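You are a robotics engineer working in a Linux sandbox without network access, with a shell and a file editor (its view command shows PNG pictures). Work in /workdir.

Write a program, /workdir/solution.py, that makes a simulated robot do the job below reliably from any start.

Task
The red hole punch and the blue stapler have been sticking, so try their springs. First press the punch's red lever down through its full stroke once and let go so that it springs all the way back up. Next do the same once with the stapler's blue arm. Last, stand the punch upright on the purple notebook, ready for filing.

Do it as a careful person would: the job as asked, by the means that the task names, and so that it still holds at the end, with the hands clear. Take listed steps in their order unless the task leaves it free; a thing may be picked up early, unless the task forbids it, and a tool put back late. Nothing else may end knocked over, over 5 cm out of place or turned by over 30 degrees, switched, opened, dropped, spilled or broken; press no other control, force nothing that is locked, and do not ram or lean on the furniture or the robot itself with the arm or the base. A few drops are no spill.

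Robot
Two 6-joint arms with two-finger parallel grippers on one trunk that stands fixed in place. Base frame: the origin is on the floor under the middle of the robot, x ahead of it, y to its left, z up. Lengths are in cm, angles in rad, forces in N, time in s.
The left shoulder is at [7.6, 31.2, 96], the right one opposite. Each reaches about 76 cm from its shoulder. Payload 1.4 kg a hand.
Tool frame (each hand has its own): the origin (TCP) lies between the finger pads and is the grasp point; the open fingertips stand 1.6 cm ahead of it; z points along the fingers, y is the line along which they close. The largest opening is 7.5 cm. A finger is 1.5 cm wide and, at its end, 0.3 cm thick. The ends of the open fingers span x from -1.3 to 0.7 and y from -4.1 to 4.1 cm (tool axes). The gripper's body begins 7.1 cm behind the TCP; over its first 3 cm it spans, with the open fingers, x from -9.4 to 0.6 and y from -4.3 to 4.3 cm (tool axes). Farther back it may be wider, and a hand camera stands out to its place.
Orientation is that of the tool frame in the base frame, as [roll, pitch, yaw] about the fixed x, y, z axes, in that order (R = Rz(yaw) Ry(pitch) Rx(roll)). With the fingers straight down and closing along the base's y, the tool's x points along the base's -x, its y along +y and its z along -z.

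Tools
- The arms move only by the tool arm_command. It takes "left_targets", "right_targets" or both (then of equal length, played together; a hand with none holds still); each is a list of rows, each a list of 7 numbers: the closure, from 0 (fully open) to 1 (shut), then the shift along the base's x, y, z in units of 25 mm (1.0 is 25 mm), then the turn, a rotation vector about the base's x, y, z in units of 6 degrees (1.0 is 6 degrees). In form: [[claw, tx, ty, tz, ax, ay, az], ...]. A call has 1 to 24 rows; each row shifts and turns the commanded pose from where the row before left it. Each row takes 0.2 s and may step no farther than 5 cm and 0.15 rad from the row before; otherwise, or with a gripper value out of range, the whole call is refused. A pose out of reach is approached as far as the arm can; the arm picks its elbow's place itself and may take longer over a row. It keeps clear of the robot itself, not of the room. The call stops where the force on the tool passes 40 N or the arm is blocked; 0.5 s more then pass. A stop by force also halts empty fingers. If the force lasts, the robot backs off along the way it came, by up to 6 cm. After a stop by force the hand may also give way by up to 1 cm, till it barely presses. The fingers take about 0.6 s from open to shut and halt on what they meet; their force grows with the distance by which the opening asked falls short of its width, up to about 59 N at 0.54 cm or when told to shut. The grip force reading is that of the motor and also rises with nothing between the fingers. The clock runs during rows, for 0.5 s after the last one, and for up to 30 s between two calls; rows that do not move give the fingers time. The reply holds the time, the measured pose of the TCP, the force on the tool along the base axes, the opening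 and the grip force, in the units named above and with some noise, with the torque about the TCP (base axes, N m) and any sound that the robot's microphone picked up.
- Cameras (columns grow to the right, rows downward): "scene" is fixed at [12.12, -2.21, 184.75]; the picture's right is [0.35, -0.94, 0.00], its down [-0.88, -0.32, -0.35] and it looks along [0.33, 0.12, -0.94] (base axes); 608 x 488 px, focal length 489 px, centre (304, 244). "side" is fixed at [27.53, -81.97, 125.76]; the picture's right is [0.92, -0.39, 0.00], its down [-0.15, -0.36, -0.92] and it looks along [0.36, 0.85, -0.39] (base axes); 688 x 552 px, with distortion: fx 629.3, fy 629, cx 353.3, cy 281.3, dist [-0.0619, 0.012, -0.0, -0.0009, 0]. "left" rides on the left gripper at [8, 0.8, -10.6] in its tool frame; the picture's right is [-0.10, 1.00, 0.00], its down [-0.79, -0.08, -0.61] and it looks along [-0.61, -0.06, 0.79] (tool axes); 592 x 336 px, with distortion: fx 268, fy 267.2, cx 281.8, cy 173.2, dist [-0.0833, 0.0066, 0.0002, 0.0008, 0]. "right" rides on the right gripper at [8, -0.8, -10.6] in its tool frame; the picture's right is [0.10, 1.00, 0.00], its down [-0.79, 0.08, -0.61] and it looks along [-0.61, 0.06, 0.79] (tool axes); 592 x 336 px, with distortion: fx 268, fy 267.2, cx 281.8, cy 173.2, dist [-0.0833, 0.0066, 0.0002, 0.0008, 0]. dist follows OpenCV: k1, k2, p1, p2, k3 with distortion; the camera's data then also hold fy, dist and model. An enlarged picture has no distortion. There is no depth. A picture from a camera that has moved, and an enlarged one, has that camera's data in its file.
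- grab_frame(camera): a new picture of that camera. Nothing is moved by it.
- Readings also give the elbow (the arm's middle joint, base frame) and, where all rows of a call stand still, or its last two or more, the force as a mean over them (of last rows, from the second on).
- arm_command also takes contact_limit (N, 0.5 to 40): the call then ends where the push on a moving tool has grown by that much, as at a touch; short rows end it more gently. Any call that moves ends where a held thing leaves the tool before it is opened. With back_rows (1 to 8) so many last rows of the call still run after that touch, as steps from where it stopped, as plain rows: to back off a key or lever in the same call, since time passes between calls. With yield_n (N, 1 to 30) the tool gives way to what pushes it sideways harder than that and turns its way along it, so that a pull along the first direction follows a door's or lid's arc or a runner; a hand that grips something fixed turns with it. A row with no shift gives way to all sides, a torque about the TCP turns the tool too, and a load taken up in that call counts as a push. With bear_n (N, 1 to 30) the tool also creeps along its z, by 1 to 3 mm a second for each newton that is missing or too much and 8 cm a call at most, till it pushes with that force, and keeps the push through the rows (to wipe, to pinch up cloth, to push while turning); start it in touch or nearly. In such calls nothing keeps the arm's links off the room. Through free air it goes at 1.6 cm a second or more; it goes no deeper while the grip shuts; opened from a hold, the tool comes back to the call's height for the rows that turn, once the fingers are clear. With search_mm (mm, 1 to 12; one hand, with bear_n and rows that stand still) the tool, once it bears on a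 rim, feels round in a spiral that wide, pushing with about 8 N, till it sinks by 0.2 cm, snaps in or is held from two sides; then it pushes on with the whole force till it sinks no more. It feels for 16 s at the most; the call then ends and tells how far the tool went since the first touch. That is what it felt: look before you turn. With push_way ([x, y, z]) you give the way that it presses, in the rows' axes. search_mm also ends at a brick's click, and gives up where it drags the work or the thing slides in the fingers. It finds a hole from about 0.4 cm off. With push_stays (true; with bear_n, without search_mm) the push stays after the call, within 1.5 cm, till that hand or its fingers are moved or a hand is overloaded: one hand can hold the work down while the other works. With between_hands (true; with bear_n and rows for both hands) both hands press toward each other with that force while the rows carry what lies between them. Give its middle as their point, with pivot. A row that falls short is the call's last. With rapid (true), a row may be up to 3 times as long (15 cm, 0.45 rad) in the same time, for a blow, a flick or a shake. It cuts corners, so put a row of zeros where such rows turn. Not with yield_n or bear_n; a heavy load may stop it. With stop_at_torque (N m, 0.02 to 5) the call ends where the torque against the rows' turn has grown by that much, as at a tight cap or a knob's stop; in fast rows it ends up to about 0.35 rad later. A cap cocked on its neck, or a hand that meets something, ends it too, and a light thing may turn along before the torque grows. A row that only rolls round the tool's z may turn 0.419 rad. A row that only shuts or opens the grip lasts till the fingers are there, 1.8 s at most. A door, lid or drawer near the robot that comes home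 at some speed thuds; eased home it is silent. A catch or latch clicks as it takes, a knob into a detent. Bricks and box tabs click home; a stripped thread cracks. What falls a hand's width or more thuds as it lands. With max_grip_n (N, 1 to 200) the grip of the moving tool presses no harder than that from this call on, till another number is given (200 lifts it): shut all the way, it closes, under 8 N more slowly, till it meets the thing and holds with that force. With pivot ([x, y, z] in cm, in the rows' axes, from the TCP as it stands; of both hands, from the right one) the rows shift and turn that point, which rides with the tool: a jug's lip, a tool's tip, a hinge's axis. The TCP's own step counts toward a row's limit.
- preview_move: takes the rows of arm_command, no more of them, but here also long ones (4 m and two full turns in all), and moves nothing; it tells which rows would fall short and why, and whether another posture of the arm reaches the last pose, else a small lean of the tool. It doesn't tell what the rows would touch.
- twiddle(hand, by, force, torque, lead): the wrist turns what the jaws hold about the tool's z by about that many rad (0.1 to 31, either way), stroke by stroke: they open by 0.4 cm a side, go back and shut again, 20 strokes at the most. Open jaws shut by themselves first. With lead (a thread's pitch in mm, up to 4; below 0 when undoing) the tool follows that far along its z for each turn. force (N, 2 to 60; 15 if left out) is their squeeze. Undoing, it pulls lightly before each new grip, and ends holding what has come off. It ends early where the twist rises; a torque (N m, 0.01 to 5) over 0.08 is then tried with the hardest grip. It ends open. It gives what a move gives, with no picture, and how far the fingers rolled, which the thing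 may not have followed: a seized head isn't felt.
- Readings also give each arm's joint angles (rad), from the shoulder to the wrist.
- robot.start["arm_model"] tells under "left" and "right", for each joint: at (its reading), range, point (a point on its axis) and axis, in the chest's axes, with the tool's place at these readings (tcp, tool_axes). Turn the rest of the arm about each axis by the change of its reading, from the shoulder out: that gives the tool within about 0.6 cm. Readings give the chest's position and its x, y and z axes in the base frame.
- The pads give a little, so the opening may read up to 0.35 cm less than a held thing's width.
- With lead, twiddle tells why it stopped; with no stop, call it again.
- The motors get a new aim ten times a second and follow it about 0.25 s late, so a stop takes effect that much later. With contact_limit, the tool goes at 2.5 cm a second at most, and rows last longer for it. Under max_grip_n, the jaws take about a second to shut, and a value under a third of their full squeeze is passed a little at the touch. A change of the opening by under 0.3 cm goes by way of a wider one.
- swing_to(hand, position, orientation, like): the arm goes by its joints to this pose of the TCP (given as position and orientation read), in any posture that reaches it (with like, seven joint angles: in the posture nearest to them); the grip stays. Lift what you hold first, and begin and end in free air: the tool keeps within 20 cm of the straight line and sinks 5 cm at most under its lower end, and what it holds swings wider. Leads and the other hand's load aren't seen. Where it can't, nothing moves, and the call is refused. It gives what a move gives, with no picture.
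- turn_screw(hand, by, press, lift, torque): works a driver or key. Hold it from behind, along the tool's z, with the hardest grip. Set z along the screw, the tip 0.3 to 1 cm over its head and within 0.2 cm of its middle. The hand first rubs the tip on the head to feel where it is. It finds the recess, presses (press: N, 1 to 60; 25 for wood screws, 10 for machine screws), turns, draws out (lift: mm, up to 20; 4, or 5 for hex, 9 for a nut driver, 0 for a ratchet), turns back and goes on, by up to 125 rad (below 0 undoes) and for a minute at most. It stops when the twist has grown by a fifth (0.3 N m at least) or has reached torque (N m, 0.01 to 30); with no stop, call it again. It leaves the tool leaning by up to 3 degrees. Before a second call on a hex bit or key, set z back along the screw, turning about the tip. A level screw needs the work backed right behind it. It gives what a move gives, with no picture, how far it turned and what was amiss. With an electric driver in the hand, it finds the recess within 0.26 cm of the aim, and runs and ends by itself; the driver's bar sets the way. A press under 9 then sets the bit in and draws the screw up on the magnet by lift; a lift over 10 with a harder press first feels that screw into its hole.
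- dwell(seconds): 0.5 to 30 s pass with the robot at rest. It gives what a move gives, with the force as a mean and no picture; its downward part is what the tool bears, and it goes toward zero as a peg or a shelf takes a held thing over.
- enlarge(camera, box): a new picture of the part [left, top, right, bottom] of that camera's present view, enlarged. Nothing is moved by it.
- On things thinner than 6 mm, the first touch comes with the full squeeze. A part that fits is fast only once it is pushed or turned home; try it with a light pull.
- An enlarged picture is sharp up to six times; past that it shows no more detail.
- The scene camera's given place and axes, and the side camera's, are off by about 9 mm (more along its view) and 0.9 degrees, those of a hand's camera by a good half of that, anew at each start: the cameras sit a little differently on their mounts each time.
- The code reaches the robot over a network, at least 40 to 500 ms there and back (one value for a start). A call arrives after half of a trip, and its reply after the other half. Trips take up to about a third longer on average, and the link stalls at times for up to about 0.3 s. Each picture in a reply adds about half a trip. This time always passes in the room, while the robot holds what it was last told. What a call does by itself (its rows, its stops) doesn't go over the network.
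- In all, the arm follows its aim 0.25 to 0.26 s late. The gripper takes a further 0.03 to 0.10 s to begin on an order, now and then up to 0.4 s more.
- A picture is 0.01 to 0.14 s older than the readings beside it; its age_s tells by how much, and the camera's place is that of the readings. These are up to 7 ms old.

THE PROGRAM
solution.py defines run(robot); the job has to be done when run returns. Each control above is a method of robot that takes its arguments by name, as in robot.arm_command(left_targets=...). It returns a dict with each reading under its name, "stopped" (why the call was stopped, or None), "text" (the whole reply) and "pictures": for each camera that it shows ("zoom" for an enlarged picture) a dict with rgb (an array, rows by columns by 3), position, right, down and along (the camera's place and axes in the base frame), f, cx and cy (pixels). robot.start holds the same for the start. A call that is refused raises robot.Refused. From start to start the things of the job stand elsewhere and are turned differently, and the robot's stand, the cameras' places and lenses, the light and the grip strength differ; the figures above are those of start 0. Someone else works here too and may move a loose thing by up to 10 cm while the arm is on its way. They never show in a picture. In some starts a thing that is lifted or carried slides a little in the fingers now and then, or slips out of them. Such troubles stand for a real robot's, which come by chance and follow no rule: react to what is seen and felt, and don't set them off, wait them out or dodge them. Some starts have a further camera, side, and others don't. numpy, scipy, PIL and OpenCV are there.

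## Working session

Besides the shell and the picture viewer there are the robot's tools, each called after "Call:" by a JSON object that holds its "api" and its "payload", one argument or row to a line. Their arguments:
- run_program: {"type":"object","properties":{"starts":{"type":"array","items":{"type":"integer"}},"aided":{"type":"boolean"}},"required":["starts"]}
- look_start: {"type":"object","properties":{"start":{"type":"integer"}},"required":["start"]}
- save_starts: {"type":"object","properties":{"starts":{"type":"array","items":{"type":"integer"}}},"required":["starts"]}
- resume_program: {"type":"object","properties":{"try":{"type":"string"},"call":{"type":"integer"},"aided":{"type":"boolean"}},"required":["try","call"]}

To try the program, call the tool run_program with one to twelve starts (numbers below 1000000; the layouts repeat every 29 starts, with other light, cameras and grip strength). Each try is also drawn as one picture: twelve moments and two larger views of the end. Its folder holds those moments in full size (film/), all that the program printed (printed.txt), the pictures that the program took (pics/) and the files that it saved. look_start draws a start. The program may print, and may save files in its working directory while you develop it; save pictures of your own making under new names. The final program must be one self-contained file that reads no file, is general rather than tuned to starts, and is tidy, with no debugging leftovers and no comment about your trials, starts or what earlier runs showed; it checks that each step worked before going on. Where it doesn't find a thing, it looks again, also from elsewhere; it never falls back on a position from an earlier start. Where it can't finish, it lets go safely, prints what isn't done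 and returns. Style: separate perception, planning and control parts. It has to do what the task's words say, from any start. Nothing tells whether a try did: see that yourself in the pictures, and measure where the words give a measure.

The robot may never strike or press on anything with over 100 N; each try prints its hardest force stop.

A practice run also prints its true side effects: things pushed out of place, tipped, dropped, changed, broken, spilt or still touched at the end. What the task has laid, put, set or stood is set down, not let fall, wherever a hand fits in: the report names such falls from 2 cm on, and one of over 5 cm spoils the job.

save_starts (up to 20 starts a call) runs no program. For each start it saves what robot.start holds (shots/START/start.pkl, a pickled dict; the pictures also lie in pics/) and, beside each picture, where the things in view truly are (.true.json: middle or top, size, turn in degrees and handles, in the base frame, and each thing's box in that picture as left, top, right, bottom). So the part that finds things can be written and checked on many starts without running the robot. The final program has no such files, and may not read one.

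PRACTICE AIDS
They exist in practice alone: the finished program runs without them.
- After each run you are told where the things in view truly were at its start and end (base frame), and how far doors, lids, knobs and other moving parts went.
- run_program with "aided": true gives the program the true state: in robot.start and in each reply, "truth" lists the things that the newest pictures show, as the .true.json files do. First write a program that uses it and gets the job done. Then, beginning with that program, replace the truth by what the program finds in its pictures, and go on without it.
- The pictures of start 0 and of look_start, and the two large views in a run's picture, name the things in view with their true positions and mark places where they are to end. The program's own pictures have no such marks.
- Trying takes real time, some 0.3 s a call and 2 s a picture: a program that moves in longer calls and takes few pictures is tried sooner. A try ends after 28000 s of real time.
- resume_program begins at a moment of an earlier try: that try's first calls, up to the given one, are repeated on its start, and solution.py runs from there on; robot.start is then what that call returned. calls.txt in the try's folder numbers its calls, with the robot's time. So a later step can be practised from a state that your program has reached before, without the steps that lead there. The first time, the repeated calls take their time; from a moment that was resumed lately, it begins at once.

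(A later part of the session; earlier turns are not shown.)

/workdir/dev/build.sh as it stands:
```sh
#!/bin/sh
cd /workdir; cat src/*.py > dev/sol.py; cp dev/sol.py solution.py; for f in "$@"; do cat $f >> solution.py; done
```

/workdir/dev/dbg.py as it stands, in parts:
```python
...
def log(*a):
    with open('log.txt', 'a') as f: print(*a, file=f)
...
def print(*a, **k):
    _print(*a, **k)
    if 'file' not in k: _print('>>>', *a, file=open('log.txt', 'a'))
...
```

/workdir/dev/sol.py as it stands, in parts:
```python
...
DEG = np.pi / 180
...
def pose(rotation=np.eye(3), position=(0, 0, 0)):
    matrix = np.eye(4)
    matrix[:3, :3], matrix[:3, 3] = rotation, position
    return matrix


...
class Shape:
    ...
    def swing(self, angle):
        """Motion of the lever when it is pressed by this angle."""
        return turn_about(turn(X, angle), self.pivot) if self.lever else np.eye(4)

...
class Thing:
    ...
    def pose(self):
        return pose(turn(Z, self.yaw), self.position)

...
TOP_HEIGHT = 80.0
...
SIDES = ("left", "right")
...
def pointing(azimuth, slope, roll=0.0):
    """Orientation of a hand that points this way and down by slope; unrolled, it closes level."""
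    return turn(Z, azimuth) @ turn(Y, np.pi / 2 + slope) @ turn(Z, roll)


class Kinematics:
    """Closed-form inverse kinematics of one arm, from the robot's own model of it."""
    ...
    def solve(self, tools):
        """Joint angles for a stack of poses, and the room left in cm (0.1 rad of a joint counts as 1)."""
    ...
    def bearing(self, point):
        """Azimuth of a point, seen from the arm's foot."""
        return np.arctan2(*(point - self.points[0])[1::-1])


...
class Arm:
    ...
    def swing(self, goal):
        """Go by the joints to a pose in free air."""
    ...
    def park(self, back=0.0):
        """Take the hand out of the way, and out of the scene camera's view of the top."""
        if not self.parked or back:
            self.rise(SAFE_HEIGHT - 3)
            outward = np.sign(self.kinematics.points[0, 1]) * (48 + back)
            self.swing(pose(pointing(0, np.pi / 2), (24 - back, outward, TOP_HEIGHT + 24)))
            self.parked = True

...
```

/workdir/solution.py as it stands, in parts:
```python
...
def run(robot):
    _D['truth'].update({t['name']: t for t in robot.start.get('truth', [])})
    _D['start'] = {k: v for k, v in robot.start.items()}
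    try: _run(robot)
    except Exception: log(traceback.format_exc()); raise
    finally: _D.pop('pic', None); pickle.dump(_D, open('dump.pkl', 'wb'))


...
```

Call:
{"api": "run_program", "payload": {
  "starts": [0,1,2,3,4,5,6,7,8,10,12,13],
  "aided": true
}}

```text
start 0: the program crashed; ended at 1 s after 1 calls; force stops 0; side effects: none; picture: runs/008_start0/film.png
truly, at the start (base frame, cm): hole punch lever middle [55.7, 20.6, 85.8], turned to -0.0 degrees (shut 0.0, open 16.0); stapler arm middle [59.1, 5.0, 84.1], turned to -0.0 degrees (shut 0.0, open 9.0); hole punch middle [56.6, 20.1, 81.9], turned -120.0 degrees; notebook middle [63.3, -27.9, 80.6], turned 0.0 degrees; mug middle [60.7, -8.0, 84.7], turned 150.0 degrees
truly, at the end (base frame, cm): hole punch lever middle [55.7, 20.6, 85.8], turned to -0.0 degrees (shut 0.0, open 16.0); stapler arm middle [59.1, 5.0, 84.1], turned to -0.0 degrees (shut 0.0, open 9.0); hole punch middle [56.6, 20.1, 81.9], turned -120.0 degrees; notebook middle [63.3, -27.9, 80.6], turned 0.0 degrees; mug middle [60.7, -8.0, 84.7], turned 150.0 degrees
truly, parts that move: hole punch lever turns from 0 (shut) to 16 (open) degrees: -0 at the start, -0 to -0 on the way, -0 at the end; stapler arm turns from 0 (shut) to 9 (open) degrees: -0 at the start, -0 to -0 on the way, -0 at the end
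Traceback (most recent call last):
  File "solution.py", line 1153, in run
    try: _run(robot)
         ~~~~^^^^^^^
  File "solution.py", line 1159, in _run
    job = Job(robot); job.survey(None)
                      ~~~~~~~~~~^^^^^^
  File "solution.py", line 1131, in survey
    s = _survey(self, *a)
  File "solution.py", line 923, in survey
    for camera, view in self.viewpoints():
                        ~~~~~~~~~~~~~~~^^
  File "solution.py", line 911, in viewpoints
    self.park(back)
    ~~~~~~~~~^^^^^^
  File "solution.py", line 906, in park
    arm.park(back)
    ~~~~~~~~^^^^^^
  File "solution.py", line 846, in park
    self.swing(pose(pointing(0, np.pi / 2), (24 - back, outward, TOP_HEIGHT + 24)))
    ~~~~~~~~~~^^^^^^^^^^^^^^^^^^^^^^^^^^^^^^^^^^^^^^^^^^^^^^^^^^^^^^^^^^^^^^^^^^^^^
  File "solution.py", line 822, in swing
    stopped = self.rig.call("swing_to", hand=self.side, position=goal[:3, 3].tolist(),
              ~~~~~~~~~~~~~^^^^^^^^^^^^^^^^^^^^^^^^^^^^^^^^^^^^^^^^^^^^^^^^^^^^^^^^^^^
  File "solution.py", line 1095, in call
    r = _call(self, control, **kw)
  File "solution.py", line 727, in call
    raise Setback(f"{control} was refused: {refusal}") from None
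<run_path>.Setback: swing_to was refused: it found no way there; nothing moved

start 1: the program crashed; ended at 0 s after 1 calls; force stops 0; side effects: none; picture: runs/008_start1/film.png
truly, at the start (base frame, cm): hole punch lever middle [62.8, 20.5, 85.8], turned to -0.0 degrees (shut 0.0, open 16.0); stapler arm middle [59.1, 10.0, 84.1], turned to -0.0 degrees (shut 0.0, open 9.0); hole punch middle [62.6, 21.5, 81.9], turned 10.0 degrees; notebook middle [60.7, -21.8, 80.6], turned 174.0 degrees; sponge middle [58.7, -40.0, 81.6]; mug middle [60.7, -3.0, 84.7], turned 150.0 degrees; spray bottle middle [76.7, -38.0, 93.5], turned -90.0 degrees; stapler middle [59.0, 10.0, 81.6], turned 0.0 degrees; spray bottle trigger middle [76.7, -34.3, 102.5], turned to -0.0 degrees (shut 0.0, open 20.0); tumbler middle [78.7, -10.0, 84.6], turned 0.0 degrees
truly, at the end (base frame, cm): hole punch lever middle [62.8, 20.5, 85.8], turned to -0.0 degrees (shut 0.0, open 16.0); stapler arm middle [59.1, 10.0, 84.1], turned to -0.0 degrees (shut 0.0, open 9.0); hole punch middle [62.6, 21.5, 81.9], turned 10.0 degrees; notebook middle [60.7, -21.8, 80.6], turned 174.0 degrees; sponge middle [58.7, -40.0, 81.6]; mug middle [60.7, -3.0, 84.7], turned 150.0 degrees; spray bottle middle [76.7, -38.0, 93.5], turned -90.0 degrees; stapler middle [59.0, 10.0, 81.6], turned 0.0 degrees; spray bottle trigger middle [76.7, -34.3, 102.5], turned to -0.0 degrees (shut 0.0, open 20.0); tumbler middle [78.7, -10.0, 84.6], turned 0.0 degrees
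truly, parts that move: hole punch lever turns from 0 (shut) to 16 (open) degrees: -0 at the start, -0 to -0 on the way, -0 at the end; stapler arm turns from 0 (shut) to 9 (open) degrees: -0 at the start, -0 to -0 on the way, -0 at the end; spray bottle trigger turns from 0 (shut) to 20 (open) degrees: -0 at the start, -0 to -0 on the way, -0 at the end
Traceback (most recent call last):
  File "solution.py", line 1153, in run
    try: _run(robot)
         ~~~~^^^^^^^
  File "solution.py", line 1159, in _run
    job = Job(robot); job.survey(None)
                      ~~~~~~~~~~^^^^^^
  File "solution.py", line 1131, in survey
    s = _survey(self, *a)
  File "solution.py", line 923, in survey
    for camera, view in self.viewpoints():
                        ~~~~~~~~~~~~~~~^^
  File "solution.py", line 911, in viewpoints
    self.park(back)
    ~~~~~~~~~^^^^^^
  File "solution.py", line 906, in park
    arm.park(back)
    ~~~~~~~~^^^^^^
  File "solution.py", line 846, in park
    self.swing(pose(pointing(0, np.pi / 2), (24 - back, outward, TOP_HEIGHT + 24)))
    ~~~~~~~~~~^^^^^^^^^^^^^^^^^^^^^^^^^^^^^^^^^^^^^^^^^^^^^^^^^^^^^^^^^^^^^^^^^^^^^
  File "solution.py", line 822, in swing
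    stopped = self.rig.call("swing_to", hand=self.side, position=goal[:3, 3].tolist(),
              ~~~~~~~~~~~~~^^^^^^^^^^^^^^^^^^^^^^^^^^^^^^^^^^^^^^^^^^^^^^^^^^^^^^^^^^^
  File "solution.py", line 1095, in call
    r = _call(self, control, **kw)
  File "solution.py", line 727, in call
    raise Setback(f"{control} was refused: {refusal}") from None
<run_path>.Setback: swing_to was refused: it found no way there; nothing moved

start 2: the program crashed; ended at 1 s after 1 calls; force stops 0; side effects: none; picture: runs/008_start2/film.png
truly, at the start (base frame, cm): hole punch lever middle [67.4, 23.5, 85.8], turned to -0.0 degrees (shut 0.0, open 16.0); stapler arm middle [64.1, 10.0, 84.1], turned to -0.0 degrees (shut 0.0, open 9.0); hole punch middle [66.7, 22.7, 81.9], turned 137.0 degrees; notebook middle [65.5, -23.1, 80.6], turned 89.0 degrees; sponge middle [63.7, -40.0, 81.6]; mug middle [65.7, -3.0, 84.7], turned 150.0 degrees; spray bottle middle [81.7, -38.0, 93.5], turned -90.0 degrees; spray bottle trigger middle [81.7, -34.3, 102.5], turned to -0.0 degrees (shut 0.0, open 20.0)
truly, at the end (base frame, cm): hole punch lever middle [67.4, 23.5, 85.8], turned to -0.0 degrees (shut 0.0, open 16.0); stapler arm middle [64.1, 10.0, 84.1], turned to -0.0 degrees (shut 0.0, open 9.0); hole punch middle [66.7, 22.7, 81.9], turned 137.0 degrees; notebook middle [65.5, -23.1, 80.6], turned 89.0 degrees; sponge middle [63.7, -40.0, 81.6]; mug middle [65.7, -3.0, 84.7], turned 150.0 degrees; spray bottle middle [81.7, -38.0, 93.5], turned -90.0 degrees; spray bottle trigger middle [81.7, -34.3, 102.5], turned to -0.0 degrees (shut 0.0, open 20.0)
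truly, parts that move: hole punch lever turns from 0 (shut) to 16 (open) degrees: -0 at the start, -0 to -0 on the way, -0 at the end; stapler arm turns from 0 (shut) to 9 (open) degrees: -0 at the start, -0 to -0 on the way, -0 at the end; spray bottle trigger turns from 0 (shut) to 20 (open) degrees: -0 at the start, -0 to -0 on the way, -0 at the end
Traceback (most recent call last):
  File "solution.py", line 1153, in run
    try: _run(robot)
         ~~~~^^^^^^^
  File "solution.py", line 1159, in _run
    job = Job(robot); job.survey(None)
                      ~~~~~~~~~~^^^^^^
  File "solution.py", line 1131, in survey
    s = _survey(self, *a)
  File "solution.py", line 923, in survey
    for camera, view in self.viewpoints():
                        ~~~~~~~~~~~~~~~^^
  File "solution.py", line 911, in viewpoints
    self.park(back)
    ~~~~~~~~~^^^^^^
  File "solution.py", line 906, in park
    arm.park(back)
    ~~~~~~~~^^^^^^
  File "solution.py", line 846, in park
    self.swing(pose(pointing(0, np.pi / 2), (24 - back, outward, TOP_HEIGHT + 24)))
    ~~~~~~~~~~^^^^^^^^^^^^^^^^^^^^^^^^^^^^^^^^^^^^^^^^^^^^^^^^^^^^^^^^^^^^^^^^^^^^^
  File "solution.py", line 822, in swing
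    stopped = self.rig.call("swing_to", hand=self.side, position=goal[:3, 3].tolist(),
              ~~~~~~~~~~~~~^^^^^^^^^^^^^^^^^^^^^^^^^^^^^^^^^^^^^^^^^^^^^^^^^^^^^^^^^^^
  File "solution.py", line 1095, in call
    r = _call(self, control, **kw)
  File "solution.py", line 727, in call
    raise Setback(f"{control} was refused: {refusal}") from None
<run_path>.Setback: swing_to was refused: it found no way there; nothing moved

start 3: the program crashed; ended at 0 s after 1 calls; force stops 0; side effects: none; picture: runs/008_start3/film.png
truly, at the start (base frame, cm): hole punch lever middle [52.8, 27.8, 85.8], turned to -0.0 degrees (shut 0.0, open 16.0); stapler arm middle [59.1, 10.0, 84.1], turned to -0.0 degrees (shut 0.0, open 9.0); hole punch middle [53.4, 26.9, 81.9], turned -147.0 degrees; notebook middle [57.3, -21.0, 80.6], turned 101.0 degrees; sponge middle [58.7, -40.0, 81.6]; mug middle [60.7, -3.0, 84.7], turned 150.0 degrees; spray bottle middle [76.7, -38.0, 93.5], turned -90.0 degrees; tumbler middle [78.7, -10.0, 84.6], turned 0.0 degrees
truly, at the end (base frame, cm): hole punch lever middle [52.8, 27.8, 85.8], turned to -0.0 degrees (shut 0.0, open 16.0); stapler arm middle [59.1, 10.0, 84.1], turned to -0.0 degrees (shut 0.0, open 9.0); hole punch middle [53.4, 26.9, 81.9], turned -147.0 degrees; notebook middle [57.3, -21.0, 80.6], turned 101.0 degrees; sponge middle [58.7, -40.0, 81.6]; mug middle [60.7, -3.0, 84.7], turned 150.0 degrees; spray bottle middle [76.7, -38.0, 93.5], turned -90.0 degrees; tumbler middle [78.7, -10.0, 84.6], turned 0.0 degrees
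truly, parts that move: hole punch lever turns from 0 (shut) to 16 (open) degrees: -0 at the start, -0 to -0 on the way, -0 at the end; stapler arm turns from 0 (shut) to 9 (open) degrees: -0 at the start, -0 to -0 on the way, -0 at the end
Traceback (most recent call last):
  File "solution.py", line 1153, in run
    try: _run(robot)
         ~~~~^^^^^^^
  File "solution.py", line 1159, in _run
    job = Job(robot); job.survey(None)
                      ~~~~~~~~~~^^^^^^
  File "solution.py", line 1131, in survey
    s = _survey(self, *a)
  File "solution.py", line 923, in survey
    for camera, view in self.viewpoints():
                        ~~~~~~~~~~~~~~~^^
  File "solution.py", line 911, in viewpoints
    self.park(back)
    ~~~~~~~~~^^^^^^
  File "solution.py", line 906, in park
    arm.park(back)
    ~~~~~~~~^^^^^^
  File "solution.py", line 846, in park
    self.swing(pose(pointing(0, np.pi / 2), (24 - back, outward, TOP_HEIGHT + 24)))
    ~~~~~~~~~~^^^^^^^^^^^^^^^^^^^^^^^^^^^^^^^^^^^^^^^^^^^^^^^^^^^^^^^^^^^^^^^^^^^^^
  File "solution.py", line 822, in swing
    stopped = self.rig.call("swing_to", hand=self.side, position=goal[:3, 3].tolist(),
              ~~~~~~~~~~~~~^^^^^^^^^^^^^^^^^^^^^^^^^^^^^^^^^^^^^^^^^^^^^^^^^^^^^^^^^^^
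  File "solution.py", line 1095, in call
    r = _call(self, control, **kw)
  File "solution.py", line 727, in call
    raise Setback(f"{control} was refused: {refusal}") from None
<run_path>.Setback: swing_to was refused: it found no way there; nothing moved

start 4: the program crashed; ended at 0 s after 1 calls; force stops 0; side effects: none; picture: runs/008_start4/film.png
truly, at the start (base frame, cm): hole punch lever middle [56.3, 24.2, 85.8], turned to -0.0 degrees (shut 0.0, open 16.0); stapler arm middle [59.1, 10.0, 84.1], turned to -0.0 degrees (shut 0.0, open 9.0); hole punch middle [56.1, 25.2, 81.9], turned 10.0 degrees; notebook middle [58.5, -21.6, 80.6], turned 106.0 degrees; sponge middle [58.7, -40.0, 81.6]; mug middle [60.7, -3.0, 84.7], turned 150.0 degrees; spray bottle middle [76.7, -38.0, 93.5], turned -90.0 degrees; spray bottle trigger middle [76.7, -34.3, 102.5], turned to -0.0 degrees (shut 0.0, open 20.0); tumbler middle [78.7, -10.0, 84.6], turned 0.0 degrees
truly, at the end (base frame, cm): hole punch lever middle [56.3, 24.2, 85.8], turned to -0.0 degrees (shut 0.0, open 16.0); stapler arm middle [59.1, 10.0, 84.1], turned to -0.0 degrees (shut 0.0, open 9.0); hole punch middle [56.1, 25.2, 81.9], turned 10.0 degrees; notebook middle [58.5, -21.6, 80.6], turned 106.0 degrees; sponge middle [58.7, -40.0, 81.6]; mug middle [60.7, -3.0, 84.7], turned 150.0 degrees; spray bottle middle [76.7, -38.0, 93.5], turned -90.0 degrees; spray bottle trigger middle [76.7, -34.3, 102.5], turned to -0.0 degrees (shut 0.0, open 20.0); tumbler middle [78.7, -10.0, 84.6], turned 0.0 degrees
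truly, parts that move: hole punch lever turns from 0 (shut) to 16 (open) degrees: -0 at the start, -0 to -0 on the way, -0 at the end; stapler arm turns from 0 (shut) to 9 (open) degrees: -0 at the start, -0 to -0 on the way, -0 at the end; spray bottle trigger turns from 0 (shut) to 20 (open) degrees: -0 at the start, -0 to -0 on the way, -0 at the end
Traceback (most recent call last):
  File "solution.py", line 1153, in run
    try: _run(robot)
         ~~~~^^^^^^^
  File "solution.py", line 1159, in _run
    job = Job(robot); job.survey(None)
                      ~~~~~~~~~~^^^^^^
  File "solution.py", line 1131, in survey
    s = _survey(self, *a)
  File "solution.py", line 923, in survey
    for camera, view in self.viewpoints():
                        ~~~~~~~~~~~~~~~^^
  File "solution.py", line 911, in viewpoints
    self.park(back)
    ~~~~~~~~~^^^^^^
  File "solution.py", line 906, in park
    arm.park(back)
    ~~~~~~~~^^^^^^
  File "solution.py", line 846, in park
    self.swing(pose(pointing(0, np.pi / 2), (24 - back, outward, TOP_HEIGHT + 24)))
    ~~~~~~~~~~^^^^^^^^^^^^^^^^^^^^^^^^^^^^^^^^^^^^^^^^^^^^^^^^^^^^^^^^^^^^^^^^^^^^^
  File "solution.py", line 822, in swing
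    stopped = self.rig.call("swing_to", hand=self.side, position=goal[:3, 3].tolist(),
              ~~~~~~~~~~~~~^^^^^^^^^^^^^^^^^^^^^^^^^^^^^^^^^^^^^^^^^^^^^^^^^^^^^^^^^^^
  File "solution.py", line 1095, in call
    r = _call(self, control, **kw)
  File "solution.py", line 727, in call
    raise Setback(f"{control} was refused: {refusal}") from None
<run_path>.Setback: swing_to was refused: it found no way there; nothing moved

start 5: the program crashed; ended at 0 s after 1 calls; force stops 0; side effects: none; picture: runs/008_start5/film.png
truly, at the start (base frame, cm): hole punch lever middle [61.0, 32.4, 85.8], turned to -0.0 degrees (shut 0.0, open 16.0); stapler arm middle [64.1, 15.0, 84.1], turned to -0.0 degrees (shut 0.0, open 9.0); hole punch middle [61.5, 31.5, 81.9], turned -152.0 degrees; notebook middle [61.0, -16.8, 80.6], turned -79.0 degrees; sponge middle [63.7, -35.0, 81.6]; mug middle [65.7, 2.0, 84.7], turned 150.0 degrees; spray bottle middle [81.7, -33.0, 93.5], turned -90.0 degrees; stapler middle [64.0, 15.0, 81.6], turned 0.0 degrees; spray bottle trigger middle [81.7, -29.3, 102.5], turned to -0.0 degrees (shut 0.0, open 20.0)
truly, at the end (base frame, cm): hole punch lever middle [61.0, 32.4, 85.8], turned to -0.0 degrees (shut 0.0, open 16.0); stapler arm middle [64.1, 15.0, 84.1], turned to -0.0 degrees (shut 0.0, open 9.0); hole punch middle [61.5, 31.5, 81.9], turned -152.0 degrees; notebook middle [61.0, -16.8, 80.6], turned -79.0 degrees; sponge middle [63.7, -35.0, 81.6]; mug middle [65.7, 2.0, 84.7], turned 150.0 degrees; spray bottle middle [81.7, -33.0, 93.5], turned -90.0 degrees; stapler middle [64.0, 15.0, 81.6], turned 0.0 degrees; spray bottle trigger middle [81.7, -29.3, 102.5], turned to -0.0 degrees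 (shut 0.0, open 20.0)
truly, parts that move: hole punch lever turns from 0 (shut) to 16 (open) degrees: -0 at the start, -0 to -0 on the way, -0 at the end; stapler arm turns from 0 (shut) to 9 (open) degrees: -0 at the start, -0 to -0 on the way, -0 at the end; spray bottle trigger turns from 0 (shut) to 20 (open) degrees: -0 at the start, -0 to -0 on the way, -0 at the end
Traceback (most recent call last):
  File "solution.py", line 1153, in run
    try: _run(robot)
         ~~~~^^^^^^^
  File "solution.py", line 1159, in _run
    job = Job(robot); job.survey(None)
                      ~~~~~~~~~~^^^^^^
  File "solution.py", line 1131, in survey
    s = _survey(self, *a)
  File "solution.py", line 923, in survey
    for camera, view in self.viewpoints():
                        ~~~~~~~~~~~~~~~^^
  File "solution.py", line 911, in viewpoints
    self.park(back)
    ~~~~~~~~~^^^^^^
  File "solution.py", line 906, in park
    arm.park(back)
    ~~~~~~~~^^^^^^
  File "solution.py", line 846, in park
    self.swing(pose(pointing(0, np.pi / 2), (24 - back, outward, TOP_HEIGHT + 24)))
    ~~~~~~~~~~^^^^^^^^^^^^^^^^^^^^^^^^^^^^^^^^^^^^^^^^^^^^^^^^^^^^^^^^^^^^^^^^^^^^^
  File "solution.py", line 822, in swing
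    stopped = self.rig.call("swing_to", hand=self.side, position=goal[:3, 3].tolist(),
              ~~~~~~~~~~~~~^^^^^^^^^^^^^^^^^^^^^^^^^^^^^^^^^^^^^^^^^^^^^^^^^^^^^^^^^^^
  File "solution.py", line 1095, in call
    r = _call(self, control, **kw)
  File "solution.py", line 727, in call
    raise Setback(f"{control} was refused: {refusal}") from None
<run_path>.Setback: swing_to was refused: it found no way there; nothing moved

start 6: the program crashed; ended at 3 s after 2 calls; force stops 0; side effects: none; picture: runs/008_start6/film.png
truly, at the start (base frame, cm): hole punch lever middle [52.0, 18.6, 85.8], turned to -0.0 degrees (shut 0.0, open 16.0); stapler arm middle [59.1, 5.0, 84.1], turned to -0.0 degrees (shut 0.0, open 9.0); hole punch middle [52.0, 19.6, 81.9], turned -1.0 degrees; notebook middle [59.6, -24.7, 80.6], turned 85.0 degrees; sponge middle [58.7, -45.0, 81.6]; mug middle [60.7, -8.0, 84.7], turned 150.0 degrees; blank sheet of paper middle [66.7, 46.0, 80.4], its own corners [[51.9, 35.5, 80.4], [81.5, 35.5, 80.4], [81.5, 56.5, 80.4], [51.9, 56.5, 80.4]], 100% lying open; paper tray middle [66.7, 46.0, 83.2], turned -90.0 degrees; stapler middle [59.0, 5.0, 81.6], turned 0.0 degrees; top sideboard drawer middle [61.1, 15.0, 63.0], slid to 0.0 (shut 0.0, open 30.8); spray bottle middle [76.7, -43.0, 93.5], turned -90.0 degrees; spray bottle trigger middle [76.7, -39.3, 102.5], turned to -0.0 degrees (shut 0.0, open 20.0); pencil pot middle [79.7, 22.0, 84.9], turned 0.0 degrees; tumbler middle [78.7, -15.0, 84.6], turned 0.0 degrees
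truly, at the end (base frame, cm): hole punch lever middle [52.0, 18.6, 85.8], turned to -0.0 degrees (shut 0.0, open 16.0); stapler arm middle [59.1, 5.0, 84.1], turned to -0.0 degrees (shut 0.0, open 9.0); hole punch middle [52.0, 19.6, 81.9], turned -1.0 degrees; notebook middle [59.6, -24.7, 80.6], turned 85.0 degrees; sponge middle [58.7, -45.0, 81.6]; mug middle [60.7, -8.0, 84.7], turned 150.0 degrees; blank sheet of paper middle [66.7, 46.0, 80.4], its own corners [[51.9, 35.5, 80.4], [81.5, 35.5, 80.4], [81.5, 56.5, 80.4], [51.9, 56.5, 80.4]], 100% lying open; paper tray middle [66.7, 46.0, 83.2], turned -90.0 degrees; stapler middle [59.0, 5.0, 81.6], turned 0.0 degrees; spray bottle middle [76.7, -43.0, 93.5], turned -90.0 degrees; spray bottle trigger middle [76.7, -39.3, 102.5], turned to -0.0 degrees (shut 0.0, open 20.0); tumbler middle [78.7, -15.0, 84.6], turned 0.0 degrees; top sideboard drawer middle [61.1, 15.0, 63.0], slid to 0.0 (shut 0.0, open 30.8); pencil pot middle [79.7, 22.0, 84.9], turned 0.0 degrees
truly, parts that move: hole punch lever turns from 0 (shut) to 16 (open) degrees: -0 at the start, -0 to -0 on the way, -0 at the end; stapler arm turns from 0 (shut) to 9 (open) degrees: -0 at the start, -0 to -0 on the way, -0 at the end; top sideboard drawer slides from 0 (shut) to 308 (open) mm: 0 at the start, 0 to 0 on the way, 0 at the end; spray bottle trigger turns from 0 (shut) to 20 (open) degrees: -0 at the start, -0 to -0 on the way, -0 at the end
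Traceback (most recent call last):
  File "solution.py", line 1153, in run
    try: _run(robot)
         ~~~~^^^^^^^
  File "solution.py", line 1159, in _run
    job = Job(robot); job.survey(None)
                      ~~~~~~~~~~^^^^^^
  File "solution.py", line 1131, in survey
    s = _survey(self, *a)
  File "solution.py", line 923, in survey
    for camera, view in self.viewpoints():
                        ~~~~~~~~~~~~~~~^^
  File "solution.py", line 911, in viewpoints
    self.park(back)
    ~~~~~~~~~^^^^^^
  File "solution.py", line 906, in park
    arm.park(back)
    ~~~~~~~~^^^^^^
  File "solution.py", line 846, in park
    self.swing(pose(pointing(0, np.pi / 2), (24 - back, outward, TOP_HEIGHT + 24)))
    ~~~~~~~~~~^^^^^^^^^^^^^^^^^^^^^^^^^^^^^^^^^^^^^^^^^^^^^^^^^^^^^^^^^^^^^^^^^^^^^
  File "solution.py", line 822, in swing
    stopped = self.rig.call("swing_to", hand=self.side, position=goal[:3, 3].tolist(),
              ~~~~~~~~~~~~~^^^^^^^^^^^^^^^^^^^^^^^^^^^^^^^^^^^^^^^^^^^^^^^^^^^^^^^^^^^
  File "solution.py", line 1095, in call
    r = _call(self, control, **kw)
  File "solution.py", line 727, in call
    raise Setback(f"{control} was refused: {refusal}") from None
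<run_path>.Setback: swing_to was refused: it found no way there; nothing moved

start 7: the program crashed; ended at 1 s after 1 calls; force stops 0; side effects: none; picture: runs/008_start7/film.png
truly, at the start (base frame, cm): hole punch lever middle [68.3, 25.0, 85.8], turned to -0.0 degrees (shut 0.0, open 16.0); stapler arm middle [64.1, 5.0, 84.1], turned to -0.0 degrees (shut 0.0, open 9.0); hole punch middle [69.2, 24.6, 81.9], turned -115.0 degrees; notebook middle [66.0, -27.0, 80.6], turned 0.0 degrees; sponge middle [63.7, -45.0, 81.6]; mug middle [65.7, -8.0, 84.7], turned 150.0 degrees; spray bottle middle [81.7, -43.0, 93.5], turned -90.0 degrees; stapler middle [64.0, 5.0, 81.6], turned 0.0 degrees
truly, at the end (base frame, cm): hole punch lever middle [68.3, 25.0, 85.8], turned to -0.0 degrees (shut 0.0, open 16.0); stapler arm middle [64.1, 5.0, 84.1], turned to -0.0 degrees (shut 0.0, open 9.0); hole punch middle [69.2, 24.6, 81.9], turned -115.0 degrees; notebook middle [66.0, -27.0, 80.6], turned 0.0 degrees; sponge middle [63.7, -45.0, 81.6]; mug middle [65.7, -8.0, 84.7], turned 150.0 degrees; spray bottle middle [81.7, -43.0, 93.5], turned -90.0 degrees; stapler middle [64.0, 5.0, 81.6], turned 0.0 degrees
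truly, parts that move: hole punch lever turns from 0 (shut) to 16 (open) degrees: -0 at the start, -0 to -0 on the way, -0 at the end; stapler arm turns from 0 (shut) to 9 (open) degrees: -0 at the start, -0 to -0 on the way, -0 at the end
Traceback (most recent call last):
  File "solution.py", line 1153, in run
    try: _run(robot)
         ~~~~^^^^^^^
  File "solution.py", line 1159, in _run
    job = Job(robot); job.survey(None)
                      ~~~~~~~~~~^^^^^^
  File "solution.py", line 1131, in survey
    s = _survey(self, *a)
  File "solution.py", line 923, in survey
    for camera, view in self.viewpoints():
                        ~~~~~~~~~~~~~~~^^
  File "solution.py", line 911, in viewpoints
    self.park(back)
    ~~~~~~~~~^^^^^^
  File "solution.py", line 906, in park
    arm.park(back)
    ~~~~~~~~^^^^^^
  File "solution.py", line 846, in park
    self.swing(pose(pointing(0, np.pi / 2), (24 - back, outward, TOP_HEIGHT + 24)))
    ~~~~~~~~~~^^^^^^^^^^^^^^^^^^^^^^^^^^^^^^^^^^^^^^^^^^^^^^^^^^^^^^^^^^^^^^^^^^^^^
  File "solution.py", line 822, in swing
    stopped = self.rig.call("swing_to", hand=self.side, position=goal[:3, 3].tolist(),
              ~~~~~~~~~~~~~^^^^^^^^^^^^^^^^^^^^^^^^^^^^^^^^^^^^^^^^^^^^^^^^^^^^^^^^^^^
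  File "solution.py", line 1095, in call
    r = _call(self, control, **kw)
  File "solution.py", line 727, in call
    raise Setback(f"{control} was refused: {refusal}") from None
<run_path>.Setback: swing_to was refused: it found no way there; nothing moved

start 8: the program crashed; ended at 1 s after 1 calls; force stops 0; side effects: none; picture: runs/008_start8/film.png
truly, at the start (base frame, cm): hole punch lever middle [62.5, 26.8, 85.8], turned to -0.0 degrees (shut 0.0, open 16.0); stapler arm middle [59.1, 10.0, 84.1], turned to -0.0 degrees (shut 0.0, open 9.0); hole punch middle [63.4, 27.3, 81.9], turned -61.0 degrees; notebook middle [55.2, -22.3, 80.6], turned 102.0 degrees; sponge middle [58.7, -40.0, 81.6]; mug middle [60.7, -3.0, 84.7], turned 150.0 degrees; spray bottle middle [76.7, -38.0, 93.5], turned -90.0 degrees; spray bottle trigger middle [76.7, -34.3, 102.5], turned to -0.0 degrees (shut 0.0, open 20.0); stapler middle [59.0, 10.0, 81.6], turned 0.0 degrees; tumbler middle [78.7, -10.0, 84.6], turned 0.0 degrees
truly, at the end (base frame, cm): hole punch lever middle [62.5, 26.8, 85.8], turned to -0.0 degrees (shut 0.0, open 16.0); stapler arm middle [59.1, 10.0, 84.1], turned to -0.0 degrees (shut 0.0, open 9.0); hole punch middle [63.4, 27.3, 81.9], turned -61.0 degrees; notebook middle [55.2, -22.3, 80.6], turned 102.0 degrees; sponge middle [58.7, -40.0, 81.6]; mug middle [60.7, -3.0, 84.7], turned 150.0 degrees; spray bottle middle [76.7, -38.0, 93.5], turned -90.0 degrees; spray bottle trigger middle [76.7, -34.3, 102.5], turned to -0.0 degrees (shut 0.0, open 20.0); stapler middle [59.0, 10.0, 81.6], turned 0.0 degrees; tumbler middle [78.7, -10.0, 84.6], turned 0.0 degrees
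truly, parts that move: hole punch lever turns from 0 (shut) to 16 (open) degrees: -0 at the start, -0 to -0 on the way, -0 at the end; stapler arm turns from 0 (shut) to 9 (open) degrees: -0 at the start, -0 to -0 on the way, -0 at the end; spray bottle trigger turns from 0 (shut) to 20 (open) degrees: -0 at the start, -0 to -0 on the way, -0 at the end
Traceback (most recent call last):
  File "solution.py", line 1153, in run
    try: _run(robot)
         ~~~~^^^^^^^
  File "solution.py", line 1159, in _run
    job = Job(robot); job.survey(None)
                      ~~~~~~~~~~^^^^^^
  File "solution.py", line 1131, in survey
    s = _survey(self, *a)
  File "solution.py", line 923, in survey
    for camera, view in self.viewpoints():
                        ~~~~~~~~~~~~~~~^^
  File "solution.py", line 911, in viewpoints
    self.park(back)
    ~~~~~~~~~^^^^^^
  File "solution.py", line 906, in park
    arm.park(back)
    ~~~~~~~~^^^^^^
  File "solution.py", line 846, in park
    self.swing(pose(pointing(0, np.pi / 2), (24 - back, outward, TOP_HEIGHT + 24)))
    ~~~~~~~~~~^^^^^^^^^^^^^^^^^^^^^^^^^^^^^^^^^^^^^^^^^^^^^^^^^^^^^^^^^^^^^^^^^^^^^
  File "solution.py", line 822, in swing
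    stopped = self.rig.call("swing_to", hand=self.side, position=goal[:3, 3].tolist(),
              ~~~~~~~~~~~~~^^^^^^^^^^^^^^^^^^^^^^^^^^^^^^^^^^^^^^^^^^^^^^^^^^^^^^^^^^^
  File "solution.py", line 1095, in call
    r = _call(self, control, **kw)
  File "solution.py", line 727, in call
    raise Setback(f"{control} was refused: {refusal}") from None
<run_path>.Setback: swing_to was refused: it found no way there; nothing moved

start 10: the program crashed; ended at 1 s after 1 calls; force stops 0; side effects: none; picture: runs/008_start10/film.png
truly, at the start (base frame, cm): hole punch lever middle [66.6, 16.7, 85.8], turned to -0.0 degrees (shut 0.0, open 16.0); stapler arm middle [59.1, 5.0, 84.1], turned to -0.0 degrees (shut 0.0, open 9.0); hole punch middle [66.7, 17.7, 81.9], turned -7.0 degrees; notebook middle [59.8, -25.1, 80.6], turned 100.0 degrees; mug middle [60.7, -8.0, 84.7], turned 150.0 degrees
truly, at the end (base frame, cm): hole punch lever middle [66.6, 16.7, 85.8], turned to -0.0 degrees (shut 0.0, open 16.0); stapler arm middle [59.1, 5.0, 84.1], turned to -0.0 degrees (shut 0.0, open 9.0); hole punch middle [66.7, 17.7, 81.9], turned -7.0 degrees; notebook middle [59.8, -25.1, 80.6], turned 100.0 degrees; mug middle [60.7, -8.0, 84.7], turned 150.0 degrees
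truly, parts that move: hole punch lever turns from 0 (shut) to 16 (open) degrees: -0 at the start, -0 to -0 on the way, -0 at the end; stapler arm turns from 0 (shut) to 9 (open) degrees: -0 at the start, -0 to -0 on the way, -0 at the end
Traceback (most recent call last):
  File "solution.py", line 1153, in run
    try: _run(robot)
         ~~~~^^^^^^^
  File "solution.py", line 1159, in _run
    job = Job(robot); job.survey(None)
                      ~~~~~~~~~~^^^^^^
  File "solution.py", line 1131, in survey
    s = _survey(self, *a)
  File "solution.py", line 923, in survey
    for camera, view in self.viewpoints():
                        ~~~~~~~~~~~~~~~^^
  File "solution.py", line 911, in viewpoints
    self.park(back)
    ~~~~~~~~~^^^^^^
  File "solution.py", line 906, in park
    arm.park(back)
    ~~~~~~~~^^^^^^
  File "solution.py", line 846, in park
    self.swing(pose(pointing(0, np.pi / 2), (24 - back, outward, TOP_HEIGHT + 24)))
    ~~~~~~~~~~^^^^^^^^^^^^^^^^^^^^^^^^^^^^^^^^^^^^^^^^^^^^^^^^^^^^^^^^^^^^^^^^^^^^^
  File "solution.py", line 822, in swing
    stopped = self.rig.call("swing_to", hand=self.side, position=goal[:3, 3].tolist(),
              ~~~~~~~~~~~~~^^^^^^^^^^^^^^^^^^^^^^^^^^^^^^^^^^^^^^^^^^^^^^^^^^^^^^^^^^^
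  File "solution.py", line 1095, in call
    r = _call(self, control, **kw)
  File "solution.py", line 727, in call
    raise Setback(f"{control} was refused: {refusal}") from None
<run_path>.Setback: swing_to was refused: it found no way there; nothing moved

start 12: the program crashed; ended at 0 s after 1 calls; force stops 0; side effects: none; picture: runs/008_start12/film.png
truly, at the start (base frame, cm): hole punch lever middle [51.6, 25.4, 85.8], turned to -0.0 degrees (shut 0.0, open 16.0); stapler arm middle [59.1, 10.0, 84.1], turned to -0.0 degrees (shut 0.0, open 9.0); hole punch middle [51.4, 24.4, 81.9], turned 169.0 degrees; notebook middle [58.0, -22.8, 80.6], turned 98.0 degrees; sponge middle [58.7, -40.0, 81.6]; mug middle [60.7, -3.0, 84.7], turned 150.0 degrees; spray bottle middle [76.7, -38.0, 93.5], turned -90.0 degrees; spray bottle trigger middle [76.7, -34.3, 102.5], turned to -0.0 degrees (shut 0.0, open 20.0); tumbler middle [78.7, -10.0, 84.6], turned 0.0 degrees
truly, at the end (base frame, cm): hole punch lever middle [51.6, 25.4, 85.8], turned to -0.0 degrees (shut 0.0, open 16.0); stapler arm middle [59.1, 10.0, 84.1], turned to -0.0 degrees (shut 0.0, open 9.0); hole punch middle [51.4, 24.4, 81.9], turned 169.0 degrees; notebook middle [58.0, -22.8, 80.6], turned 98.0 degrees; sponge middle [58.7, -40.0, 81.6]; mug middle [60.7, -3.0, 84.7], turned 150.0 degrees; spray bottle middle [76.7, -38.0, 93.5], turned -90.0 degrees; spray bottle trigger middle [76.7, -34.3, 102.5], turned to -0.0 degrees (shut 0.0, open 20.0); tumbler middle [78.7, -10.0, 84.6], turned 0.0 degrees
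truly, parts that move: hole punch lever turns from 0 (shut) to 16 (open) degrees: -0 at the start, -0 to -0 on the way, -0 at the end; stapler arm turns from 0 (shut) to 9 (open) degrees: -0 at the start, -0 to -0 on the way, -0 at the end; spray bottle trigger turns from 0 (shut) to 20 (open) degrees: -0 at the start, -0 to -0 on the way, -0 at the end
Traceback (most recent call last):
  File "solution.py", line 1153, in run
    try: _run(robot)
         ~~~~^^^^^^^
  File "solution.py", line 1159, in _run
    job = Job(robot); job.survey(None)
                      ~~~~~~~~~~^^^^^^
  File "solution.py", line 1131, in survey
    s = _survey(self, *a)
  File "solution.py", line 923, in survey
    for camera, view in self.viewpoints():
                        ~~~~~~~~~~~~~~~^^
  File "solution.py", line 911, in viewpoints
    self.park(back)
    ~~~~~~~~~^^^^^^
  File "solution.py", line 906, in park
    arm.park(back)
    ~~~~~~~~^^^^^^
  File "solution.py", line 846, in park
    self.swing(pose(pointing(0, np.pi / 2), (24 - back, outward, TOP_HEIGHT + 24)))
    ~~~~~~~~~~^^^^^^^^^^^^^^^^^^^^^^^^^^^^^^^^^^^^^^^^^^^^^^^^^^^^^^^^^^^^^^^^^^^^^
  File "solution.py", line 822, in swing
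    stopped = self.rig.call("swing_to", hand=self.side, position=goal[:3, 3].tolist(),
              ~~~~~~~~~~~~~^^^^^^^^^^^^^^^^^^^^^^^^^^^^^^^^^^^^^^^^^^^^^^^^^^^^^^^^^^^
  File "solution.py", line 1095, in call
    r = _call(self, control, **kw)
  File "solution.py", line 727, in call
    raise Setback(f"{control} was refused: {refusal}") from None
<run_path>.Setback: swing_to was refused: it found no way there; nothing moved

start 13: the program crashed; ended at 0 s after 1 calls; force stops 0; side effects: none; picture: runs/008_start13/film.png
truly, at the start (base frame, cm): hole punch lever middle [53.3, 20.4, 85.8], turned to -0.0 degrees (shut 0.0, open 16.0); stapler arm middle [59.1, 10.0, 84.1], turned to -0.0 degrees (shut 0.0, open 9.0); hole punch middle [54.3, 20.7, 81.9], turned -71.0 degrees; notebook middle [58.6, -19.4, 80.6], turned -87.0 degrees; sponge middle [58.7, -40.0, 81.6]; mug middle [60.7, -3.0, 84.7], turned 150.0 degrees; spray bottle middle [76.7, -38.0, 93.5], turned -90.0 degrees; spray bottle trigger middle [76.7, -34.3, 102.5], turned to -0.0 degrees (shut 0.0, open 20.0); tumbler middle [78.7, -10.0, 84.6], turned 0.0 degrees
truly, at the end (base frame, cm): hole punch lever middle [53.3, 20.4, 85.8], turned to -0.0 degrees (shut 0.0, open 16.0); stapler arm middle [59.1, 10.0, 84.1], turned to -0.0 degrees (shut 0.0, open 9.0); hole punch middle [54.3, 20.7, 81.9], turned -71.0 degrees; notebook middle [58.6, -19.4, 80.6], turned -87.0 degrees; sponge middle [58.7, -40.0, 81.6]; mug middle [60.7, -3.0, 84.7], turned 150.0 degrees; spray bottle middle [76.7, -38.0, 93.5], turned -90.0 degrees; spray bottle trigger middle [76.7, -34.3, 102.5], turned to -0.0 degrees (shut 0.0, open 20.0); tumbler middle [78.7, -10.0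, 84.6], turned 0.0 degrees
truly, parts that move: hole punch lever turns from 0 (shut) to 16 (open) degrees: -0 at the start, -0 to -0 on the way, -0 at the end; stapler arm turns from 0 (shut) to 9 (open) degrees: -0 at the start, -0 to -0 on the way, -0 at the end; spray bottle trigger turns from 0 (shut) to 20 (open) degrees: -0 at the start, -0 to -0 on the way, -0 at the end
Traceback (most recent call last):
  File "solution.py", line 1153, in run
    try: _run(robot)
         ~~~~^^^^^^^
  File "solution.py", line 1159, in _run
    job = Job(robot); job.survey(None)
                      ~~~~~~~~~~^^^^^^
  File "solution.py", line 1131, in survey
    s = _survey(self, *a)
  File "solution.py", line 923, in survey
    for camera, view in self.viewpoints():
                        ~~~~~~~~~~~~~~~^^
  File "solution.py", line 911, in viewpoints
    self.park(back)
    ~~~~~~~~~^^^^^^
  File "solution.py", line 906, in park
    arm.park(back)
    ~~~~~~~~^^^^^^
  File "solution.py", line 846, in park
    self.swing(pose(pointing(0, np.pi / 2), (24 - back, outward, TOP_HEIGHT + 24)))
    ~~~~~~~~~~^^^^^^^^^^^^^^^^^^^^^^^^^^^^^^^^^^^^^^^^^^^^^^^^^^^^^^^^^^^^^^^^^^^^^
  File "solution.py", line 822, in swing
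    stopped = self.rig.call("swing_to", hand=self.side, position=goal[:3, 3].tolist(),
              ~~~~~~~~~~~~~^^^^^^^^^^^^^^^^^^^^^^^^^^^^^^^^^^^^^^^^^^^^^^^^^^^^^^^^^^^
  File "solution.py", line 1095, in call
    r = _call(self, control, **kw)
  File "solution.py", line 727, in call
    raise Setback(f"{control} was refused: {refusal}") from None
<run_path>.Setback: swing_to was refused: it found no way there; nothing moved
```

```bash
cd /workdir
sed -i 's/except Exception: log(traceback.format_exc()); raise/except Exception as e: log(traceback.format_exc()); _print("CRASH", repr(e))/' dev/dbg.py
cat > dev/t_k.py <<'EOF'
import sys,pickle; sys.path.insert(0,'dev')
from sol import *
np.set_printoptions(precision=2,suppress=True,linewidth=200)
for i in range(15):
    s=pickle.load(open(f'shots/{i}/start.pkl','rb')); o=[]
    for sd in SIDES:
        K=Kinematics(s,sd); T=pose(Rotation.from_euler('xyz',s[sd+'_orientation']).as_matrix(),s[sd+'_position'])
        q,r=K.solve(T[None]); o+=[T[:3,3].round(0),round(np.abs(q[0]-np.delete(s[sd+'_joint angles'],2)).max(),3)]
    if i<15: print(i,*o)
K=Kinematics(s,'left')
for sl in (90,80,70,60):
  for p in ((24,48,104),(24,48,100),(20,48,102),(16,56,104),(36,18,102)):
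    q,r=K.solve(pose(pointing(0,sl*DEG),p)[None]); print(sl,p,q[0],r)
EOF
python3 dev/t_k.py
```

```text
0 [ 25.  48. 103.] 0.001 [ 25. -11. 103.] 0.001
1 [ 29.  17. 103.] 0.002 [ 40. -30.  88.] 0.003
2 [ 24.  49. 103.] 0.002 [ 40. -30.  88.] 0.002
3 [ 22.  50. 103.] 0.001 [ 40. -30.  88.] 0.001
4 [ 23.  49. 103.] 0.002 [ 40. -30.  88.] 0.002
5 [ 30.  25. 103.] 0.001 [ 40. -30.  88.] 0.003
6 [40. 30. 88.] 0.003 [ 40. -30.  88.] 0.002
7 [ 28.  18. 103.] 0.002 [ 40. -30.  88.] 0.001
8 [ 28.  18. 103.] 0.002 [ 40. -30.  88.] 0.001
9 [ 23.  50. 103.] 0.002 [ 40. -30.  88.] 0.001
10 [ 31.  30. 103.] 0.001 [ 25. -12. 103.] 0.002
11 [ 27.  19. 103.] 0.001 [ 40. -30.  88.] 0.002
12 [ 23.  50. 103.] 0.002 [ 40. -30.  88.] 0.001
13 [ 23.  48. 103.] 0.001 [ 40. -30.  88.] 0.002
14 [ 23.  50. 103.] 0.002 [ 40. -30.  88.] 0.002
90 (24, 48, 104) [-0.68  0.08  1.5   1.56  1.57 -0.68] [-0.24]
90 (24, 48, 100) [-0.68  0.06  1.68  1.4   1.57 -0.68] [1.38]
90 (20, 48, 102) [-0.77 -0.05  1.71  1.48  1.57 -0.77] [0.59]
90 (16, 56, 104) [-1.06  0.12  1.46  1.56  1.57 -1.06] [-0.28]
90 (36, 18, 102) [0.34 0.38 1.21 1.55 1.57 0.34] [-0.17]
80 (24, 48, 104) [-0.75 -0.04  1.6   1.45  1.45 -0.74] [0.89]
80 (24, 48, 100) [-0.75 -0.06  1.79  1.29  1.45 -0.74] [2.49]
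80 (20, 48, 102) [-0.86 -0.15  1.79  1.39  1.44 -0.85] [1.44]
80 (16, 56, 104) [-1.16  0.05  1.51  1.51  1.41 -1.15] [0.29]
80 (36, 18, 102) [0.37 0.22 1.41 1.35 1.63 0.36] [1.82]
70 (24, 48, 104) [-0.83 -0.15  1.71  1.34  1.32 -0.8 ] [1.97]
70 (24, 48, 100) [-0.83 -0.17  1.89  1.18  1.32 -0.8 ] [3.54]
70 (20, 48, 102) [-0.97 -0.24  1.86  1.32  1.29 -0.94] [2.19]
70 (16, 56, 104) [-1.26  0.    1.57  1.46  1.24 -1.24] [0.73]
70 (36, 18, 102) [0.4  0.06 1.6  1.16 1.7  0.38] [3.77]
60 (24, 48, 104) [-0.93 -0.25  1.82  1.24  1.16 -0.86] [2.99]
60 (24, 48, 100) [-0.93 -0.27  2.    1.08  1.16 -0.86] [4.53]
60 (20, 48, 102) [-1.09 -0.32  1.95  1.26  1.11 -1.02] [2.8]
60 (16, 56, 104) [-1.36 -0.03  1.62  1.43  1.06 -1.33] [1.01]
60 (36, 18, 102) [ 0.44 -0.09  1.78  0.96  1.79  0.39] [5.72]
```

```bash
cd /workdir && python3 - <<'EOF'
p='src/d_control.py'; s=open(p).read()
s=s.replace("""            outward = np.sign(self.kinematics.points[0, 1]) * (48 + back)
            self.swing(pose(pointing(0, np.pi / 2), (24 - back, outward, TOP_HEIGHT + 24)))
""","""            place = np.array([22 - back, np.sign(self.kinematics.points[0, 1]) * (52 + back), TOP_HEIGHT + 20])
            self.swing(pose(pointing(self.kinematics.bearing(place), 75 * DEG), place))
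""")
open(p,'w').write(s)
EOF
sh dev/build.sh dev/dbg.py; python3 - <<'EOF'
import sys,pickle; sys.path.insert(0,'dev')
from sol import *
s=pickle.load(open(f'shots/0/start.pkl','rb'))
for sd,g in (('left',1),('right',-1)):
  K=Kinematics(s,sd)
  for b in (0,8):
    p=np.array([22-b,g*(52+b),100.]); print(K.solve(pose(pointing(K.bearing(p),75*DEG),p)[None])[1])
  print(K.solve(pose(pointing(0,65*DEG),(36,g*18,102))[None])[1])
EOF
```

```text
[3.87351315]
[3.87284145]
[4.75605944]
[3.87417323]
[3.87332876]
[4.75559838]
```

Call:
{"api": "run_program", "payload": {
  "starts": [13],
  "aided": true
}}

```text
start 13: the program ran to its end; ended at 8 s after 7 calls; force stops 0; side effects: none; picture: runs/009_start13/film.png
truly, at the start (base frame, cm): hole punch lever middle [53.3, 20.4, 85.8], turned to -0.0 degrees (shut 0.0, open 16.0); stapler arm middle [59.1, 10.0, 84.1], turned to -0.0 degrees (shut 0.0, open 9.0); hole punch middle [54.3, 20.7, 81.9], turned -71.0 degrees; notebook middle [58.6, -19.4, 80.6], turned -87.0 degrees; sponge middle [58.7, -40.0, 81.6]; mug middle [60.7, -3.0, 84.7], turned 150.0 degrees; spray bottle middle [76.7, -38.0, 93.5], turned -90.0 degrees; spray bottle trigger middle [76.7, -34.3, 102.5], turned to -0.0 degrees (shut 0.0, open 20.0); tumbler middle [78.7, -10.0, 84.6], turned 0.0 degrees
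truly, at the end (base frame, cm): hole punch lever middle [53.3, 20.4, 85.8], turned to -0.0 degrees (shut 0.0, open 16.0); stapler arm middle [59.1, 10.0, 84.1], turned to -0.0 degrees (shut 0.0, open 9.0); hole punch middle [54.3, 20.7, 81.9], turned -71.0 degrees; notebook middle [58.6, -19.4, 80.6], turned -87.0 degrees; stapler middle [59.0, 10.0, 81.6], turned 0.0 degrees; mug middle [60.7, -3.0, 84.7], turned 150.0 degrees; lid middle [78.7, 3.0, 101.0], turned -90.0 degrees; water bottle middle [78.7, 3.0, 90.6], turned -90.0 degrees; pencil pot middle [79.7, 27.0, 84.9], turned 0.0 degrees; top sideboard drawer middle [61.1, 20.0, 63.0], slid to 0.0 (shut 0.0, open 30.8); blank sheet of paper middle [66.7, 51.0, 80.4], its own corners [[51.9, 40.5, 80.4], [81.5, 40.5, 80.4], [81.5, 61.5, 80.4], [51.9, 61.5, 80.4]], 100% lying open; paper tray middle [66.7, 51.0, 83.2], turned -90.0 degrees; sponge middle [58.7, -40.0, 81.6]; tumbler middle [78.7, -10.0, 84.6], turned 0.0 degrees
truly, parts that move: hole punch lever turns from 0 (shut) to 16 (open) degrees: -0 at the start, -0 to -0 on the way, -0 at the end; stapler arm turns from 0 (shut) to 9 (open) degrees: -0 at the start, -0 to -0 on the way, -0 at the end; spray bottle trigger turns from 0 (shut) to 20 (open) degrees: -0 at the start, -0 to -0 on the way, -0 at the end; top sideboard drawer slides from 0 (shut) to 308 (open) mm: 0 at the start, 0 to 0 on the way, 0 at the end
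CRASH KeyError('left_gripper_width')
```

```bash
cd /workdir && cat runs/009_start13/log.txt | tail -22 | cut -c1-220; tail -3 runs/009_start13/calls.txt | cut -c1-400; cat runs/009_start13/pics/007_left.json
```

```text
  File "solution.py", line 1056, in persist
    return step(*arguments)
  File "solution.py", line 984, in press
    thing = self.first_sight(arm, shape)
  File "solution.py", line 954, in first_sight
    found = self.sight(arm, self.scene[shape], 3.0)
  File "solution.py", line 943, in sight
    found = Outline(arm.look(), thing.shape, thing.position).fit(
                    ~~~~~~~~^^
  File "solution.py", line 1127, in look
    v = _look(self); _D.setdefault('views', {})[_D['n']] = v.args; return v
  File "solution.py", line 776, in look
    if self.opening > FULL_OPENING - 0.1:
       ^^^^^^^^^^^^
  File "solution.py", line 763, in opening
    return float(self.reading("gripper_width"))
                 ~~~~~~~~~~~~^^^^^^^^^^^^^^^^^
  File "solution.py", line 755, in reading
    return np.array(self.rig.readings[f"{self.side}_{name}"])
                    ~~~~~~~~~~~~~~~~~^^^^^^^^^^^^^^^^^^^^^^^
KeyError: 'left_gripper_width'

5 4.5 s enlarge
6 7.7 s swing_to
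7 7.8 s grab_frame
{"position": [40.05, 22.61, 107.07], "right": [0.3409, 0.9394, 0.0371], "down": [0.4787, -0.2073, 0.8531], "along": [0.8091, -0.2731, -0.5203], "f": 268.0, "cx": 281.8, "cy": 173.2, "fy": 267.2, "dist": [-0.0833, 0.0066, 0.0002, 0.0008, 0], "model": "radial", "age_s": 0.069}
```

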